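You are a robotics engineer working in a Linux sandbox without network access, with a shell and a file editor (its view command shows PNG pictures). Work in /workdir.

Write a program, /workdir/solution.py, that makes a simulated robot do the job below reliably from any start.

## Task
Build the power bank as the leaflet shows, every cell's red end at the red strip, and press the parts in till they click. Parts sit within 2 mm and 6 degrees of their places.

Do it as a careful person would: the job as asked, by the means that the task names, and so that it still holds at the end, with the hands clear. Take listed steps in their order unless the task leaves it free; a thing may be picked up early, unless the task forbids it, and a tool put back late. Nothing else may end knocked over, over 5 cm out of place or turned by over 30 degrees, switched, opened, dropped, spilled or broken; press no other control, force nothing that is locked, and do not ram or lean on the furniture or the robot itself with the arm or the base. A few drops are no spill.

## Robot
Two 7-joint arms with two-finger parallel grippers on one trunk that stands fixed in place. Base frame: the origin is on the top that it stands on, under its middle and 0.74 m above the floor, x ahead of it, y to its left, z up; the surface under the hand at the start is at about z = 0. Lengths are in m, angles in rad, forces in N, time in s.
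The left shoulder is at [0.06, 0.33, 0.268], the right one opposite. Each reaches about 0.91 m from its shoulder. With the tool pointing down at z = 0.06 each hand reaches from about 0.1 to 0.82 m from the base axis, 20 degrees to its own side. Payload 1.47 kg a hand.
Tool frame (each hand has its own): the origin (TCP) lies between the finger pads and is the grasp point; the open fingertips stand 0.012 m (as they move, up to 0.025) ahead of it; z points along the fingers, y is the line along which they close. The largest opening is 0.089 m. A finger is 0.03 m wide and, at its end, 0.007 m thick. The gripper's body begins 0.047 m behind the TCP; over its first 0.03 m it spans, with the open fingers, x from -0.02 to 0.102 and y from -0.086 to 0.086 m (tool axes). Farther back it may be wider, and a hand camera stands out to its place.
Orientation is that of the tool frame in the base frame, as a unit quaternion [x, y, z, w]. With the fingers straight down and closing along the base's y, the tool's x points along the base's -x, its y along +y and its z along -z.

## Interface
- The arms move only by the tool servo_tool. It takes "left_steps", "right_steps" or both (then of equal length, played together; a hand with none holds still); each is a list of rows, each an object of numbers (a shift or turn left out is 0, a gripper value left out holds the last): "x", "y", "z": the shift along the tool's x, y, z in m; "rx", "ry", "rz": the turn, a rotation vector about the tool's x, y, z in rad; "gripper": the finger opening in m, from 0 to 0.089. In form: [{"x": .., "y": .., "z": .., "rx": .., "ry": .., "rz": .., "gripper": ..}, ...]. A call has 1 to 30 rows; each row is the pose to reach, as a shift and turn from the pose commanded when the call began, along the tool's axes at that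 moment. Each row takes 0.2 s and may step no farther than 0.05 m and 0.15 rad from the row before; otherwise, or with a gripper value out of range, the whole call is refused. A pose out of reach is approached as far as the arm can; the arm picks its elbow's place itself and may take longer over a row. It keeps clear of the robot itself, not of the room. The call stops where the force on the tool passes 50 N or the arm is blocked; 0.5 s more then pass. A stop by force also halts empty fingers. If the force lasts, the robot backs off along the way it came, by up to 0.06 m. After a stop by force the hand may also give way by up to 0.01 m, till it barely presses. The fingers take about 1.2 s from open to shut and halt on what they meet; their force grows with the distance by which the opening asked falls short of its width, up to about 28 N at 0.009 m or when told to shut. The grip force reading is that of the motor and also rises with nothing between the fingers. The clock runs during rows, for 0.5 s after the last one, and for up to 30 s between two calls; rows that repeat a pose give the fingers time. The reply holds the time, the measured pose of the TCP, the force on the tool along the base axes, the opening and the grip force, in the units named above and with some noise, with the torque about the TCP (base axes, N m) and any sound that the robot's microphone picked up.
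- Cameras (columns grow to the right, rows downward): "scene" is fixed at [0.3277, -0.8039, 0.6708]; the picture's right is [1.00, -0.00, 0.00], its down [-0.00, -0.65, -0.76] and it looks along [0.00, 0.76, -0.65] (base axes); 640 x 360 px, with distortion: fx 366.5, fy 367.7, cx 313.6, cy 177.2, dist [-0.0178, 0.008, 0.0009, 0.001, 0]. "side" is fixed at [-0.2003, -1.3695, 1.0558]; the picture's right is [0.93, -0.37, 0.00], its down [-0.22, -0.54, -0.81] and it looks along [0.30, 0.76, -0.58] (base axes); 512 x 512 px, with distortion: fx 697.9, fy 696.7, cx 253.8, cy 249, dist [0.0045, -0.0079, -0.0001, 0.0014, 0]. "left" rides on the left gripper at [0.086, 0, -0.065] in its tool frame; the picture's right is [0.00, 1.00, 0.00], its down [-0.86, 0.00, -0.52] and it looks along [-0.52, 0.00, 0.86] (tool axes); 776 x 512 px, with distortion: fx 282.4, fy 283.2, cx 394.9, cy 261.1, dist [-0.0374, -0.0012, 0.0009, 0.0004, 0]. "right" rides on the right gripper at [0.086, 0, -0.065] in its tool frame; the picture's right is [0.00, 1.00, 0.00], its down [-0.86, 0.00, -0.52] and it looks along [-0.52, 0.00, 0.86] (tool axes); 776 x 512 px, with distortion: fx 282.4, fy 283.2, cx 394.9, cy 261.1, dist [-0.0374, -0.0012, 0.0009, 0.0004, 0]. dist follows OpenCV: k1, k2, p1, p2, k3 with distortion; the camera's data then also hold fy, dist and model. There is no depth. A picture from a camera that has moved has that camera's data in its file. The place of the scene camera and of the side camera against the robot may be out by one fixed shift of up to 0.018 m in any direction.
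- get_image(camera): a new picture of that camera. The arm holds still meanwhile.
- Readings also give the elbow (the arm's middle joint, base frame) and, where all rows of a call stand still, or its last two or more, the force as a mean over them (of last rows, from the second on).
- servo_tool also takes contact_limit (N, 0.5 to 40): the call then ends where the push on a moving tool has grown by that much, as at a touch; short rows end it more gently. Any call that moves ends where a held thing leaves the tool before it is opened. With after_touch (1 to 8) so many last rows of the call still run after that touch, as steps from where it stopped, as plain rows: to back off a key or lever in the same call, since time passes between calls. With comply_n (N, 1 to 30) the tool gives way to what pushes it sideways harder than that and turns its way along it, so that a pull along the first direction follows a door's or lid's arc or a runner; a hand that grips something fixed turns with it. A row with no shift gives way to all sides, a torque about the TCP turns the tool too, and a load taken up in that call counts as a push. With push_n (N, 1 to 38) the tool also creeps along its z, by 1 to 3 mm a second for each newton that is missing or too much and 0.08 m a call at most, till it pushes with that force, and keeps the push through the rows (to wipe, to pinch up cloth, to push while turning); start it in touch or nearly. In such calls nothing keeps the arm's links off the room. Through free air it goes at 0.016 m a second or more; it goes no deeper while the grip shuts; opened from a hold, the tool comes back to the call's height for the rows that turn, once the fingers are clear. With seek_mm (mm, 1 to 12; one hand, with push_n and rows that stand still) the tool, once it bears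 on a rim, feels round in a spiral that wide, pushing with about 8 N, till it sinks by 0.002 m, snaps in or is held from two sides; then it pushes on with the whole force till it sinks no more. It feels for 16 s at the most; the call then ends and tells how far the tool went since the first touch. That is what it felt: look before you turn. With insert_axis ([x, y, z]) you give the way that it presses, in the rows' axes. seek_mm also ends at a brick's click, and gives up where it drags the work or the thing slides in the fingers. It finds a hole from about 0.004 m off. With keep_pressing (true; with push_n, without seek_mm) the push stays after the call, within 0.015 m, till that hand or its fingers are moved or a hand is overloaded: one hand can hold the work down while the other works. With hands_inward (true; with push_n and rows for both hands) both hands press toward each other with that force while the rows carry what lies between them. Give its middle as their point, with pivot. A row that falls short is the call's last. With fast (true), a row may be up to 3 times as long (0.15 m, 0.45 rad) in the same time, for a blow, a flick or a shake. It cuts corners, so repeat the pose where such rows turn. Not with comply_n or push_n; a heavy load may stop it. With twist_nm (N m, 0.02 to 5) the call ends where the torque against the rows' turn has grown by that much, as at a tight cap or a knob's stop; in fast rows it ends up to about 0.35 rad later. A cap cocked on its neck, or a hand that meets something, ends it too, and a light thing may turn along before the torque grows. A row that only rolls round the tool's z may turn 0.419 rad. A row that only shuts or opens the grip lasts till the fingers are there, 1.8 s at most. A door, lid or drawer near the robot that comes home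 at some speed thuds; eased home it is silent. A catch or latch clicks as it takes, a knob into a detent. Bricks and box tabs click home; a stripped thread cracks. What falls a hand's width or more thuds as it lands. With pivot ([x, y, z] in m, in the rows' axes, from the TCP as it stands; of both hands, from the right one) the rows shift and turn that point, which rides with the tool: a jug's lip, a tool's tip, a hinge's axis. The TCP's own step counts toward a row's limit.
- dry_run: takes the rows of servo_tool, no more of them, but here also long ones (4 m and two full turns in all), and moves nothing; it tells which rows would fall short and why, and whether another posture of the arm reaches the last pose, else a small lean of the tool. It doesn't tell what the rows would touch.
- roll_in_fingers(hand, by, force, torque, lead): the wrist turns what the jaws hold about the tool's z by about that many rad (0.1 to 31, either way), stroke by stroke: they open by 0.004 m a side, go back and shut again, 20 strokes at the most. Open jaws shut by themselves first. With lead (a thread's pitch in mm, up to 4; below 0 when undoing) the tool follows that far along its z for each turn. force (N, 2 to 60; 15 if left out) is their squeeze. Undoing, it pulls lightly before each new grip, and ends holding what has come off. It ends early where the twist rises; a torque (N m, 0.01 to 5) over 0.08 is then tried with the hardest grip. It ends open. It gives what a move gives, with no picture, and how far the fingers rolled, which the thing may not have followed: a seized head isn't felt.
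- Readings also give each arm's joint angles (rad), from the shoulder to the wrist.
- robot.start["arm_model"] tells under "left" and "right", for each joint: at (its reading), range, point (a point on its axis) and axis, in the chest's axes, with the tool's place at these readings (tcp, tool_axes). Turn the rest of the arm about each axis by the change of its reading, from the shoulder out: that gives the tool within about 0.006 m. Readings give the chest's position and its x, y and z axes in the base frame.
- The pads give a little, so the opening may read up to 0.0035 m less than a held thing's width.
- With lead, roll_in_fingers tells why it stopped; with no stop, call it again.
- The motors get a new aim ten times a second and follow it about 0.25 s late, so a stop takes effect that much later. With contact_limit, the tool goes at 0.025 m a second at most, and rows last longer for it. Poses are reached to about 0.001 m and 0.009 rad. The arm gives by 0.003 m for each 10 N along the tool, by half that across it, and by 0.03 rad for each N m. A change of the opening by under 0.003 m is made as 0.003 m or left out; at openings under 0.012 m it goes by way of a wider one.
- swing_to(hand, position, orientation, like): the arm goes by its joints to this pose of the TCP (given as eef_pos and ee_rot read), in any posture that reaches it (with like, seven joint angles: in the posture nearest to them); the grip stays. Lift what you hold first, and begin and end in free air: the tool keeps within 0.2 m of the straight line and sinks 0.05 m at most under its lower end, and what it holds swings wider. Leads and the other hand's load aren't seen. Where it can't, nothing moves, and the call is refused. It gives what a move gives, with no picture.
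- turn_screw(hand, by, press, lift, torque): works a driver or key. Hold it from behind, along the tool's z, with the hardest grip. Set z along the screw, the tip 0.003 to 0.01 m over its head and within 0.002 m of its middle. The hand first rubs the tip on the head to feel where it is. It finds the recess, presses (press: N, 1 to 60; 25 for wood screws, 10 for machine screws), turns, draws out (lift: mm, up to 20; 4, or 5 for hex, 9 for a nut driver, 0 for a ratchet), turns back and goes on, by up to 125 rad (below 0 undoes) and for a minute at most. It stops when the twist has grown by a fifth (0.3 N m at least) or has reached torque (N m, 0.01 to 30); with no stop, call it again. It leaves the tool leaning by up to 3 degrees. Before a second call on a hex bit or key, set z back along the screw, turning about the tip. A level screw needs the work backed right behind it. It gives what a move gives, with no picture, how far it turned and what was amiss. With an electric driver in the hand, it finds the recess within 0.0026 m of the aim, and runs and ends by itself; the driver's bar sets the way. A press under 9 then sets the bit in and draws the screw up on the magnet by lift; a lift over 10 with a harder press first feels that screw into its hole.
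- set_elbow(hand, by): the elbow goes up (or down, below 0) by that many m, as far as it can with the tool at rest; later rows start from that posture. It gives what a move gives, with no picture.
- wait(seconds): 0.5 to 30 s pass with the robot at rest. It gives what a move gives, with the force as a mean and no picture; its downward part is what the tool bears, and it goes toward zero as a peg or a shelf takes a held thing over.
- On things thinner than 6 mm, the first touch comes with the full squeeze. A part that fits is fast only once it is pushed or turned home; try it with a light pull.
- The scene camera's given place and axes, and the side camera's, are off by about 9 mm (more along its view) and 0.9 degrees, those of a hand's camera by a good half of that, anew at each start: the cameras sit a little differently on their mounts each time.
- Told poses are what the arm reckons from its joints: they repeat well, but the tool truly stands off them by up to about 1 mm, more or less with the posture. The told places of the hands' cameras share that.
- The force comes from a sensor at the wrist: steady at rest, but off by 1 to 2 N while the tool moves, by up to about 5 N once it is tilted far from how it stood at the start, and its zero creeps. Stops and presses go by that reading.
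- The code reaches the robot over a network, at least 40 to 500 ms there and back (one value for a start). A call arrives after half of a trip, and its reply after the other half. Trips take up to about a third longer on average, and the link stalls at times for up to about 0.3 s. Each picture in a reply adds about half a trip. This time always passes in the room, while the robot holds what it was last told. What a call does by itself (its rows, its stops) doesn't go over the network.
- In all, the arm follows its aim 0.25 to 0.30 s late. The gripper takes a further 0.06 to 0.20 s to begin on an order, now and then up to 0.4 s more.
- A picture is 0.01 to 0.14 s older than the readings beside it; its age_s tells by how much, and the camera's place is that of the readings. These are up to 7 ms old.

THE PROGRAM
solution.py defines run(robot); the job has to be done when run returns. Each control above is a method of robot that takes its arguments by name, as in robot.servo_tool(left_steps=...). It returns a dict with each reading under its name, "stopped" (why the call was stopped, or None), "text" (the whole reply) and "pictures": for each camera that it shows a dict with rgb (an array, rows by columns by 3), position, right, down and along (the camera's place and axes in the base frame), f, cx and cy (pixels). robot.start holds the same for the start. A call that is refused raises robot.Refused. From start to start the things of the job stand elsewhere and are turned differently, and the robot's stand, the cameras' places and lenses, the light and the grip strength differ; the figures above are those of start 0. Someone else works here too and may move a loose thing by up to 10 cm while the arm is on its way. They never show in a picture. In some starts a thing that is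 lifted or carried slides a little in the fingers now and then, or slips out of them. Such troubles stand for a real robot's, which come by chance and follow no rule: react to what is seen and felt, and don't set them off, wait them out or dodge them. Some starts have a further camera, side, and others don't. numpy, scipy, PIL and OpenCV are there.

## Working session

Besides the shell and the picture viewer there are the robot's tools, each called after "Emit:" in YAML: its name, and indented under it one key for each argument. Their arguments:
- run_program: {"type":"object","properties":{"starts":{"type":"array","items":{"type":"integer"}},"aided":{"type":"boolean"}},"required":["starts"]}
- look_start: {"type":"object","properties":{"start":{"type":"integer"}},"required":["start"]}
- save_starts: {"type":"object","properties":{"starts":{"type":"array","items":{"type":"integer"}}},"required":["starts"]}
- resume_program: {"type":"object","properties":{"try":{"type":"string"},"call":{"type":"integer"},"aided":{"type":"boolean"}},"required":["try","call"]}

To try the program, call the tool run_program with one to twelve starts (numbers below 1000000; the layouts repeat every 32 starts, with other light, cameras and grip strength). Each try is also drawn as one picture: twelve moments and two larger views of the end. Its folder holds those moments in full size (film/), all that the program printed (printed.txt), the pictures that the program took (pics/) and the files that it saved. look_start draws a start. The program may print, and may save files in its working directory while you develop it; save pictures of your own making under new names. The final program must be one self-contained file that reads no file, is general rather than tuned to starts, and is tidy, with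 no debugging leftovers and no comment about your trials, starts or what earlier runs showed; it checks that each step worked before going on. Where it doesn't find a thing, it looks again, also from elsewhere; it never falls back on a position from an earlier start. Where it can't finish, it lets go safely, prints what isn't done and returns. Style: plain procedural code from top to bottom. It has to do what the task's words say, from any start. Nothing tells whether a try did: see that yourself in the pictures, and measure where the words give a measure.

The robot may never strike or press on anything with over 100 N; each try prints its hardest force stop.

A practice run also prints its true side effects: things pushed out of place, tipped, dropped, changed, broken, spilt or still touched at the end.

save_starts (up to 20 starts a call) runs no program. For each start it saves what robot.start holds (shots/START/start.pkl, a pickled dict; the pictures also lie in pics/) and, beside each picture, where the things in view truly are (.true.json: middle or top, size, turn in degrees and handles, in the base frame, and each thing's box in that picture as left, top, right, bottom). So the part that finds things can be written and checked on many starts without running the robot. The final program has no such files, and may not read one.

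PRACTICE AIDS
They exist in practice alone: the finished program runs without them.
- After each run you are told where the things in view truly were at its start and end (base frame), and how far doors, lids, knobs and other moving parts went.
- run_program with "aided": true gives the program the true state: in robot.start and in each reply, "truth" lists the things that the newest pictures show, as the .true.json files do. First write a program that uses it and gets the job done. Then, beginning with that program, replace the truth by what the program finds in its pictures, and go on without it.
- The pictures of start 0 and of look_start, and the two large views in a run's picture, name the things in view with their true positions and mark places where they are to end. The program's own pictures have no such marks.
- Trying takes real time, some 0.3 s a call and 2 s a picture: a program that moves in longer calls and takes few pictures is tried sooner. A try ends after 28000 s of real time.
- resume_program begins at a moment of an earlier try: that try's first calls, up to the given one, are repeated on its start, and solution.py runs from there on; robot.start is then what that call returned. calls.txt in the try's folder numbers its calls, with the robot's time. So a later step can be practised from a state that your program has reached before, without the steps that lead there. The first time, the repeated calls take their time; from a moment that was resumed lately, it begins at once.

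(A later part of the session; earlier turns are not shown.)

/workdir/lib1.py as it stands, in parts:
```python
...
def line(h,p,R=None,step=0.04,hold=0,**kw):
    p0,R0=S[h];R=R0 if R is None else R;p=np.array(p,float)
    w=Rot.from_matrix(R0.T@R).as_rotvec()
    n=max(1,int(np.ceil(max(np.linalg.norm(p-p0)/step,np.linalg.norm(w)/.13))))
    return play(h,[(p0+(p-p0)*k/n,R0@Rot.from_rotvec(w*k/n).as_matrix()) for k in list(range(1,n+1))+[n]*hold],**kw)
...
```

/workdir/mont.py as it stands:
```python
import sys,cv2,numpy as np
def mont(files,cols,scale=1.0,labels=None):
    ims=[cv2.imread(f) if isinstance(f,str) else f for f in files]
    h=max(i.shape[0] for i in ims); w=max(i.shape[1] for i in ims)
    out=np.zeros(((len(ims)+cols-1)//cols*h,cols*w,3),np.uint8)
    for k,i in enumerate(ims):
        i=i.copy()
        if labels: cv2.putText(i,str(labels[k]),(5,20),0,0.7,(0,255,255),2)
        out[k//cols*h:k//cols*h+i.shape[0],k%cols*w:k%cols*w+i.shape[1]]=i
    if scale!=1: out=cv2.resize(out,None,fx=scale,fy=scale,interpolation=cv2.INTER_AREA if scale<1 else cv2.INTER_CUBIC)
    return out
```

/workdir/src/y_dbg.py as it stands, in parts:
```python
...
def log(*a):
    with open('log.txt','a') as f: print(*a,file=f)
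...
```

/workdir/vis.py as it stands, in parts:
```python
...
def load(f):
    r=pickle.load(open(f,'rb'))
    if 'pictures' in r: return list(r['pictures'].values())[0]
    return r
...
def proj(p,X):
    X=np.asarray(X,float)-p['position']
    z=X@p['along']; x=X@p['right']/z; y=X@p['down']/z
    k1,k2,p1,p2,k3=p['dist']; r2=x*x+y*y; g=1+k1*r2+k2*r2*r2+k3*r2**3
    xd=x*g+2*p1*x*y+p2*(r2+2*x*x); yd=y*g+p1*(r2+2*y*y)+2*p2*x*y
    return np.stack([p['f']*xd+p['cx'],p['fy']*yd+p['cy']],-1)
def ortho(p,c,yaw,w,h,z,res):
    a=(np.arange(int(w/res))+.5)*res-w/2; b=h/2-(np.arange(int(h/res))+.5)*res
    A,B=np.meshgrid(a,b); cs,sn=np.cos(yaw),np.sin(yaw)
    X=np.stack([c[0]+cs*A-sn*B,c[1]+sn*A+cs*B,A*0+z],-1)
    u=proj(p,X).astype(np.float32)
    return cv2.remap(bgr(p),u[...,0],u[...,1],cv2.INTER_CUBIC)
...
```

```bash
cd /workdir; ls runs | tail -3; cat runs/*_start24/log.txt | cut -c1-200
```

```text
015_start7
016_start24
016_start25
 swing l t3 [-0.3, -0.5, -0.0, 2.4, -0.0, 1.0, 0.0] [-0.29, -0.51, -0.01, 2.25, -0.0, 1.4, 0.0] [ 0.2 -0.6  0.5] 
 swing r t6 [-0.3, -0.5, 0.0, 2.4, 0.0, 1.0, -0.0] [-0.28, -0.51, -0.02, 2.25, -0.0, 1.4, 0.0] [-0.3 -0.3  0.1] 
 mv r t9 at [ 105.1 -707.3  299.9] miss [-0.7 -0.1 -0.1 -0.   0.   3.7] F [-0.3  0.4 -0.4] op 88.8   
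 mv l t13 at [208.8  36.2 320.4] miss [-0.9  0.3  0.4  2.6 -0.1  0.7] F [-0.1  0.   0.2] op 88.8   
 mv l t15 at [370.2 217.4 319.4] miss [ 0.2  0.6 -0.6 -1.2 -3.5 -0.4] F [-0.2  0.3  0.1] op 88.8   
 mv l t17 at [363.7 458.6 320.1] miss [-0.3  0.1  0.1 -2.2  1.6 -1. ] F [-0.8 -0.1  0.3] op 88.8   
 mv l t20 at [179.1 636.9 319.7] miss [-0.5 -0.7 -0.3 -0.7  0.2 -0.7] F [-0.1  0.1 -0.1] op 88.8   
 mv l t21 at [105.9 707.5 299.9] miss [ 0.1  0.3 -0.1 -0.2 -2.8  4.8] F [0.4 0.3 0. ] op 88.8   
 mv r t23 at [ 179.7 -637.1  319.6] miss [ 0.1  0.5 -0.4 -0.9  1.2 -2.2] F [ 0.1  1.1 -0.5] op 88.8   
 mv r t25 at [ 364.4 -458.5  320.2] miss [ 0.4  0.   0.2 -2.1  0.4  0.8] F [-0.8  0.  -0.2] op 88.8   
 mv r t28 at [ 369.7 -216.4  320.9] miss [-0.3  0.4  0.9 -1.2 -1.9  2.3] F [ 0.2  0.3 -0.6] op 88.8   
 mv r t30 at [209.7 -36.3 319.9] miss [ 0.  -0.4 -0.1  1.9  0.3 -0.6] F [ 0.1 -0.2 -0.3] op 88.8   
 mv r t37 at [ 105.2 -707.8  299.6] miss [-0.6 -0.6 -0.4  1.7 -4.2 -0.5] F [ 0.3  0.4 -0.4] op 88.8   
 mv l t40 at [366.1 587.  300. ] miss [ 0.2 -0.7  0.   2.1  4.1 -3.8] F [0.  0.2 0. ] op 88.8   
 swing l t45 [1.25, 0.37, -2.27, 2.05, -2.6, -0.89, 2.6] [1.13, 0.43, -2.22, 2.07, -2.5, -0.93, 2.51] [ 0.6  0.  -0.1] 
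 mv l t49 at [245.9 367.3 149.7] miss [-0.3 -0.4 -0.3 -1.6 -3.7  3.3] F [0.  0.5 0.2] op 88.8   
 mv l t53 at [366.  587.8 299.8] miss [ 0.1  0.1 -0.2 -1.6  0.1 -0.6] F [-0.9 -0.2  0.1] op 88.8   
 swing l t58 [-0.7, -0.5, -0.0, 2.4, -0.0, 1.0, 0.0] [-0.97, -0.65, 0.24, 2.58, 0.26, 0.71, -0.2] [ 0.3  0.3 -0.1] 
 swing l t63 [-2.65, 0.37, 2.27, 2.05, 2.6, -0.89, -2.6] [-2.51, 0.45, 2.2, 2.07, 2.48, -0.94, -2.5] [ 0.4 -0.2 -0.4] 
 mv l t66 at [245.4 367.4 150. ] miss [-0.8 -0.3  0.  -2.3  3.3 -1.8] F [0.2 0.1 0.2] op 88.8   
 mv l t68 at [366.  588.  300.2] miss [ 0.1  0.3  0.2  1.2  3.8 -0.2] F [ 0.1  0.  -0.2] op 88.8   
 swing l t72 [-0.7, -0.5, -0.0, 2.4, -0.0, 1.0, 0.0] [-0.97, -0.66, 0.24, 2.58, 0.26, 0.71, -0.19] [-0.2 -0.1 -0.1] 
 mv l t80 at [ 357.8 -131.9  150.5] miss [ 0.6  0.9  0.5  1.   1.8 -3.3] F [ 0.1  0.3 -0.5] op 88.8   
 mv l t87 at [379.  617.8 256.2] miss [-0.4  0.3  0.1  1.5 -3.8  3.8] F [-0.1  0.4 -0.2] op 88.8   
 mv l t90 at [105.6 706.7 299.3] miss [-0.2 -0.5 -0.7 -3.2 -5.5  2. ] F [-0.1  0.5  0.4] op 88.8   
 mv r t93 at [ 366.1 -587.2  299.5] miss [ 0.2  0.5 -0.5 -3.   4.4 -0.3] F [-0.4  0.9 -0.9] op 88.8   
 swing r t99 [-2.65, 0.37, 2.27, 2.05, 2.6, -0.89, -2.6] [-2.5, 0.44, 2.2, 2.07, 2.48, -0.95, -2.48] [ 0.1 -0.2  0.2] 
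 mv r t102 at [ 245.6 -292.9  149.7] miss [-0.6 -0.6 -0.3 -0.   0.  -1.1] F [-0.4  0.3 -0.5] op 88.8   
 mv r t106 at [ 365.8 -588.4  300.5] miss [-0.1 -0.7  0.5  2.   2.6  3. ] F [-1.   1.2 -0.6] op 88.8   
 swing r t110 [-0.7, -0.5, 0.0, 2.4, 0.0, 1.0, -0.0] [-0.97, -0.65, 0.24, 2.58, 0.26, 0.71, -0.19] [-0.1 -0.3 -0.4] 
 swing r t114 [1.25, 0.37, -2.27, 2.05, -2.6, -0.89, 2.6] [1.13, 0.43, -2.21, 2.07, -2.49, -0.93, 2.5] [ 0.1  0.1 -0.3] 
 mv r t119 at [ 246.4 -292.3  149.3] miss [ 0.2 -0.  -0.7  1.7  1.1  1. ] F [ 0.1  0.4 -0.1] op 88.8   
 mv r t124 at [ 365.7 -587.8  300.1] miss [-0.2 -0.1  0.1 -0.5  1.4  2.7] F [-0.8  1.7 -0.6] op 88.8   
 swing r t129 [-0.7, -0.5, 0.0, 2.4, 0.0, 1.0, -0.0] [-0.97, -0.66, 0.24, 2.58, 0.26, 0.71, -0.2] [ 0.1 -0.  -0.1] 
 mv r t136 at [356.7 133.1 149.4] miss [-0.5  0.3 -0.6 -2.6 -3.7  1.6] F [-1.3  0.3  0. ] op 88.8   
 mv r t142 at [ 378.9 -617.6  256.4] miss [-0.5 -0.1  0.3  6.5 -0.5 -1.8] F [-0.1  0.2  0.7] op 88.8   
 mv r t145 at [ 105.5 -707.4  299.8] miss [-0.3 -0.2 -0.2 -1.2 -4.3  3.7] F [ 0.   0.3 -0.4] op 88.8   
```

```bash
cd /workdir; ls -l --time-style=full-iso runs/016_start24 runs/016_start25 runs/016_start24/pics solution.py | cut -c24-140 | grep -v json; cat runs/016_start24/calls.txt | head -12 | cut -c1-200; python3 -c "
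from mont import mont
import cv2,glob
cv2.imwrite('v/m.png',mont([f for f in sorted(glob.glob('runs/016_start24/pics/*.png')) if '000_' not in f],2,1))
"
```

```text
t 9697 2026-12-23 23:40:29.903525122 +0000 solution.py



t     915 1970-01-01 00:00:00.000000000 +0000 calls.txt
t    4096 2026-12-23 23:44:26.249538634 +0000 film
t 1635895 1970-01-01 00:00:00.000000000 +0000 film.png
t    3905 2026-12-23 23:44:13.941550928 +0000 log.txt
t    4096 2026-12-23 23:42:17.698700427 +0000 pics
t     176 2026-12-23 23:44:04.319827961 +0000 printed.txt
t    9697 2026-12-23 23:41:40.195007742 +0000 solution.py



t 454091 1970-01-01 00:00:00.000000000 +0000 000_left.png
t 618551 1970-01-01 00:00:00.000000000 +0000 000_right.png
t 391048 1970-01-01 00:00:00.000000000 +0000 000_scene.png
t 431939 1970-01-01 00:00:00.000000000 +0000 000_side.png
t 526255 1970-01-01 00:00:00.000000000 +0000 007_left.png
t 520258 1970-01-01 00:00:00.000000000 +0000 009_left.png
t 526113 1970-01-01 00:00:00.000000000 +0000 011_left.png
t 483695 1970-01-01 00:00:00.000000000 +0000 014_left.png
t 597924 1970-01-01 00:00:00.000000000 +0000 017_right.png
t 598785 1970-01-01 00:00:00.000000000 +0000 020_right.png
t 606372 1970-01-01 00:00:00.000000000 +0000 022_right.png
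t 593955 1970-01-01 00:00:00.000000000 +0000 024_right.png



t     917 1970-01-01 00:00:00.000000000 +0000 calls.txt
t    4096 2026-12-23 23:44:28.761538726 +0000 film
t 1592754 1970-01-01 00:00:00.000000000 +0000 film.png
t    3901 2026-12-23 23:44:16.798441758 +0000 log.txt
t    4096 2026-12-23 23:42:19.845850099 +0000 pics
t     176 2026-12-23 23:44:07.186849501 +0000 printed.txt
t    9697 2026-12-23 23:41:40.473812195 +0000 solution.py
1 2.6 s swing_to
2 5.9 s swing_to
3 9.2 s servo_tool
4 12.6 s servo_tool
5 12.7 s get_image
6 15.0 s servo_tool
7 15.1 s get_image
8 17.4 s servo_tool
9 17.5 s get_image
10 19.8 s servo_tool
11 19.9 s get_image
12 21.4 s servo_tool
```

View /workdir/v/m.png

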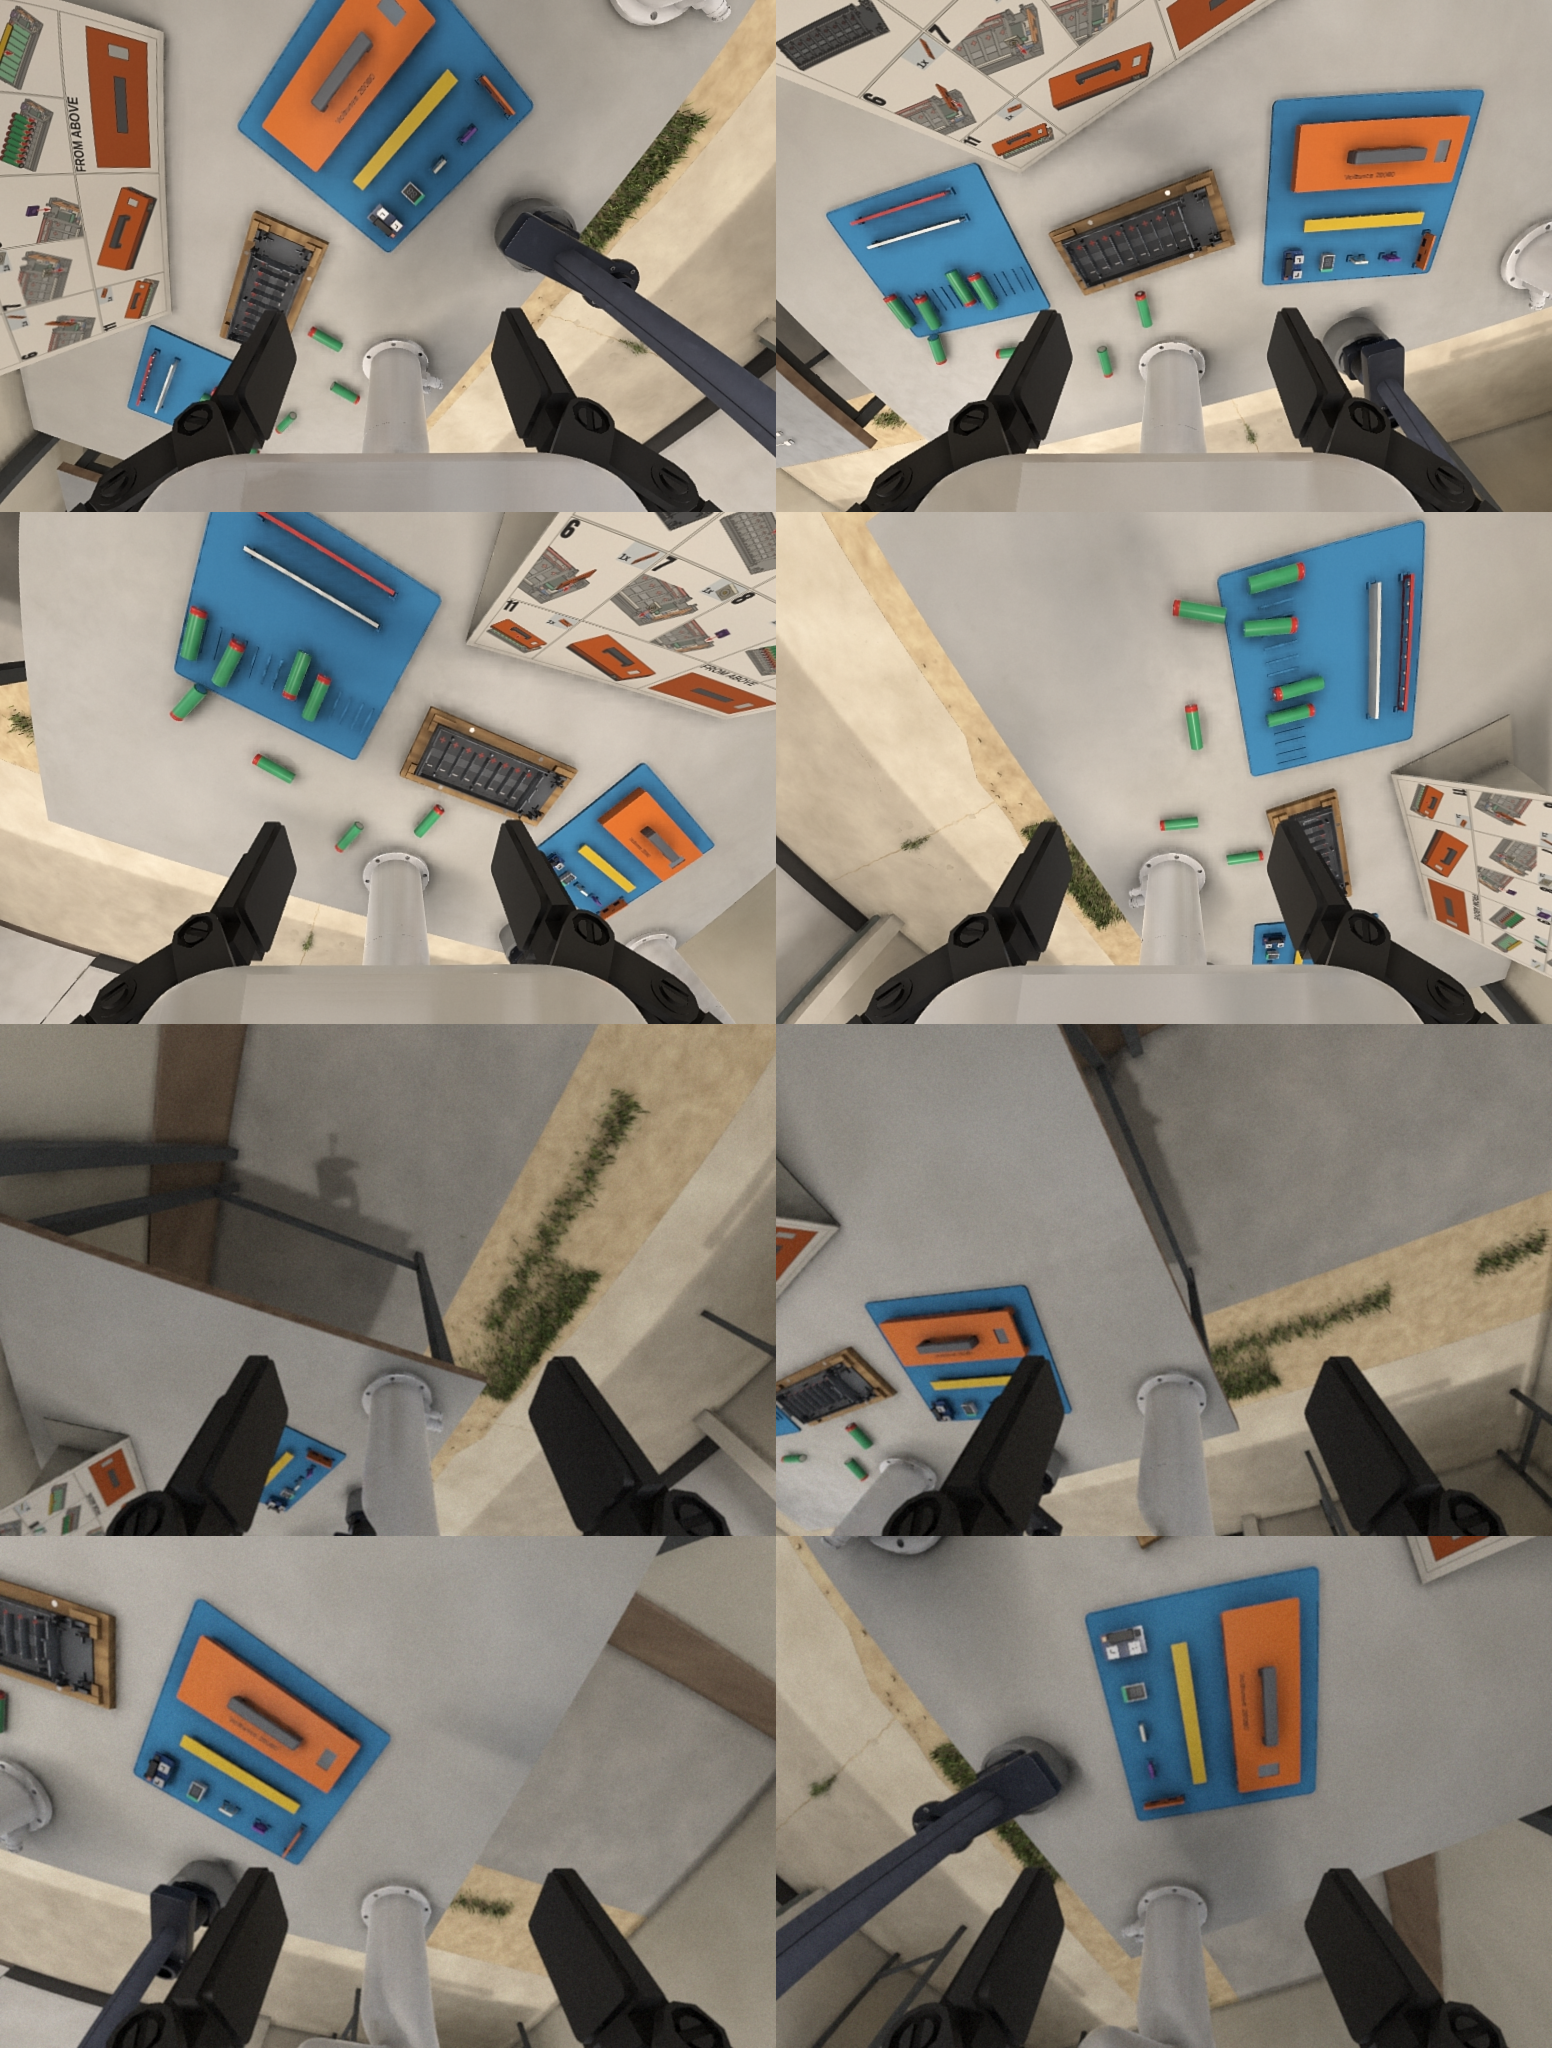

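```bash
cd /workdir && cat > col.py <<'E'
from vis import *
import pickle
H=np.zeros((2,100,360));ims=[]
for s in range(32):
  st=pickle.load(open(f'shots/{s}/start.pkl','rb'))
  for h in ('left','right'):
    p=st['pictures'][h]
    o=ortho(p,[.36,p['position'][1]*.8],0,.3,.7,.01,.002)[...,::-1].astype(np.float32)
    ok=o.min(2)>35
    L=np.log(o[ok]);c=L-L.mean(1,keepdims=True)
    m=np.zeros(3)
    for rad in (.25,.12,.06): m=np.median(c[np.abs(c-m).max(1)<rad],0)
    lum=np.median(L.mean(1)[np.abs(c-m).max(1)<.06])
    w=(o/np.exp(m+lum)).astype(np.float32)
    hsv=cv2.cvtColor(w,cv2.COLOR_RGB2HSV)[o.max(2)>35]
    g=np.histogram2d(hsv[:,1],hsv[:,0],(100,360),((0,1),(0,360)))[0];H[0]+=np.sqrt(g)
    k=hsv[:,1]>.3
    g=np.histogram2d(hsv[k,2],hsv[k,0],(100,360),((0,2),(0,360)))[0];H[1]+=np.sqrt(g)
    if s<12: print(s,h,np.round(m,2),round(float(np.exp(lum))),end='; ')
    if s%2: ims.append(np.rot90(np.clip(w[...,::-1]*160,0,255).astype(np.uint8)))
o=[cv2.resize(cv2.applyColorMap(np.clip(np.log1p(h)*45,0,255).astype(np.uint8)[::-1],cv2.COLORMAP_INFERNO),(1400,300)) for h in H]
o=np.vstack(o)
for d in range(0,360,20): cv2.putText(o,str(d),(int(d*1400/360),300),0,.5,(255,255,255));cv2.line(o,(int(d*1400/360),0),(int(d*1400/360),600),(80,80,80))
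cv2.imwrite('v/m.png',np.vstack([o,mont(ims,4)]))
E
python3 col.py
```

```text
0 left [ 0.01 -0.01  0.  ] 126; 0 right [-0.01 -0.    0.01] 175; 1 left [ 0.04  0.01 -0.05] 173; 1 right [ 0.08  0.01 -0.09] 148; 2 left [ 0.01  0.01 -0.02] 182; 2 right [ 0.02  0.02 -0.04] 167; 3 left [ 0.02  0.   -0.02] 186; 3 right [ 0.03  0.   -0.03] 189; 4 left [ 0.08  0.01 -0.09] 134; 4 right [ 0.07  0.   -0.07] 152; 5 left [ 0.04  0.01 -0.05] 178; 5 right [ 0.03  0.01 -0.04] 173; 6 left [ 0.1  0.  -0.1] 147; 6 right [ 0.03  0.   -0.03] 143; 7 left [ 0.01  0.02 -0.03] 176; 7 right [ 0.04  0.   -0.05] 208; 8 left [ 0.07 -0.   -0.06] 186; 8 right [ 0.04  0.01 -0.05] 173; 9 left [ 0.03  0.01 -0.05] 177; 9 right [ 0.    0.02 -0.02] 166; 10 left [-0.01  0.    0.01] 163; 10 right [-0.    0.01 -0.01] 159; 11 left [-0.01  0.02 -0.  ] 194; 11 right [ 0.01  0.01 -0.02] 170; Traceback (most recent call last):
  File "/workdir/col.py", line 24, in <module>
    cv2.imwrite('v/m.png',np.vstack([o,mont(ims,4)]))
                          ~~~~~~~~~^^^^^^^^^^^^^^^^^
    return _nx.concatenate(arrs, 0, dtype=dtype, casting=casting)
           ~~~~~~~~~~~~~~~^^^^^^^^^^^^^^^^^^^^^^^^^^^^^^^^^^^^^^^
ValueError: all the input array dimensions except for the concatenation axis must match exactly, but along dimension 1, the array at index 0 has size 1400 and the array at index 1 has size 1396
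```

View /workdir/v/m.png

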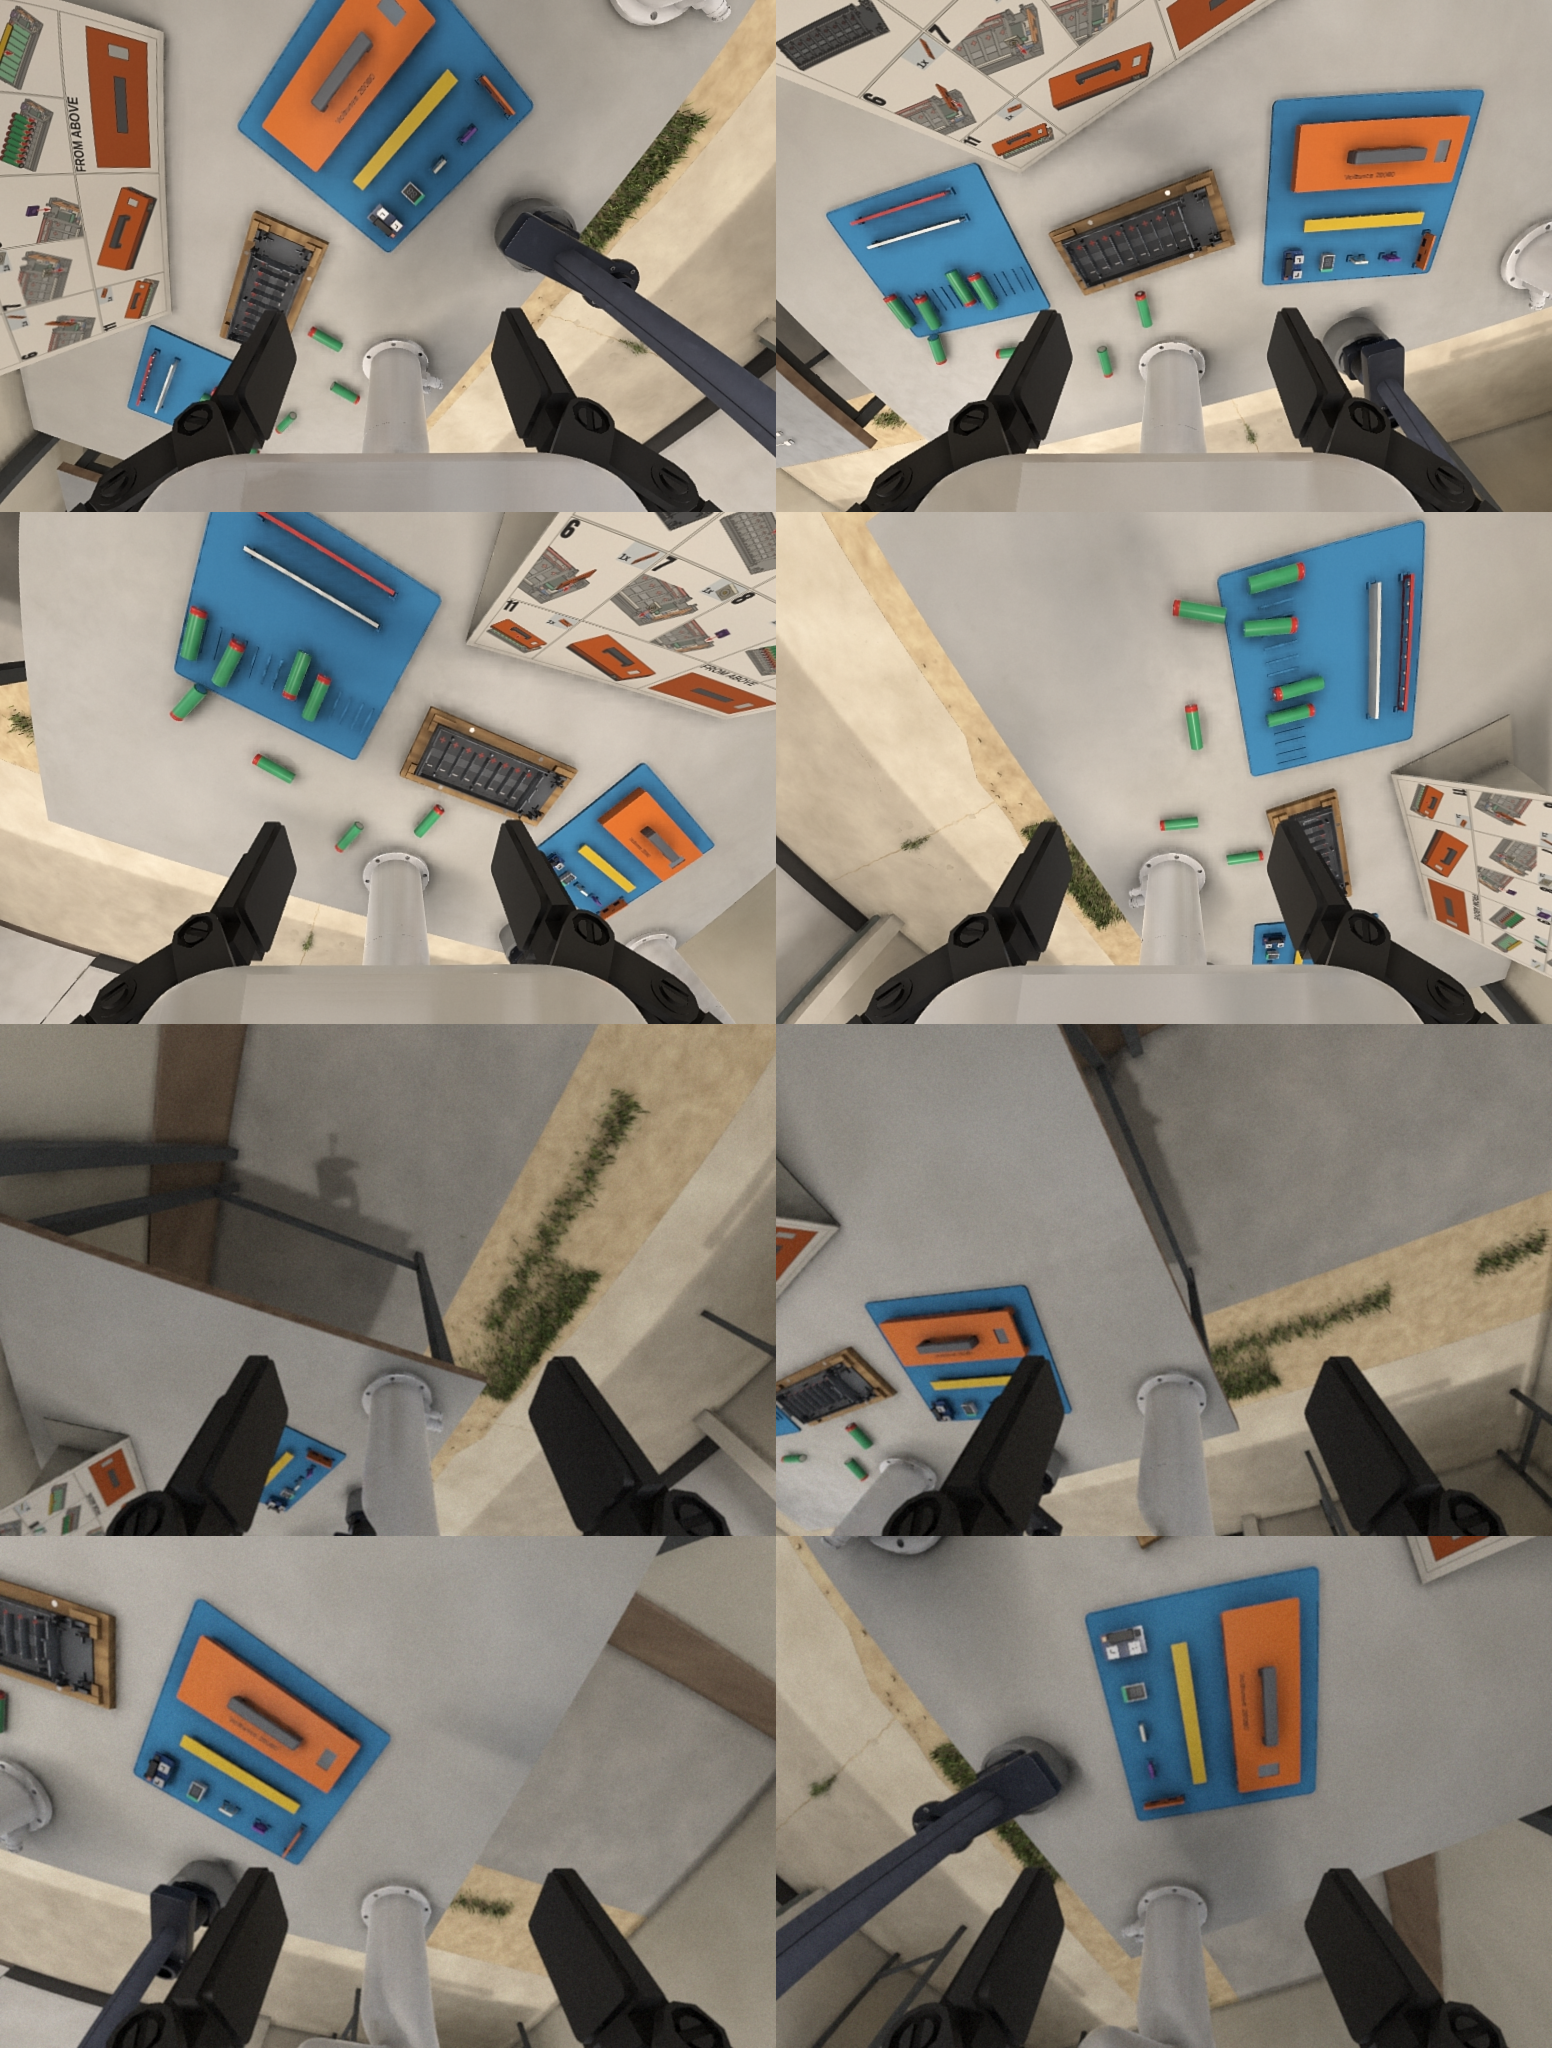

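```bash
cd /workdir && sed -i 's/np.vstack(\[o,mont(ims,4)\])/np.vstack([o[:,:1396],mont(ims,4)])/; s/if s<12: print.*/pass/; s#v/m.png#v/col.png#' col.py && python3 col.py
```

```text
(no output)
```

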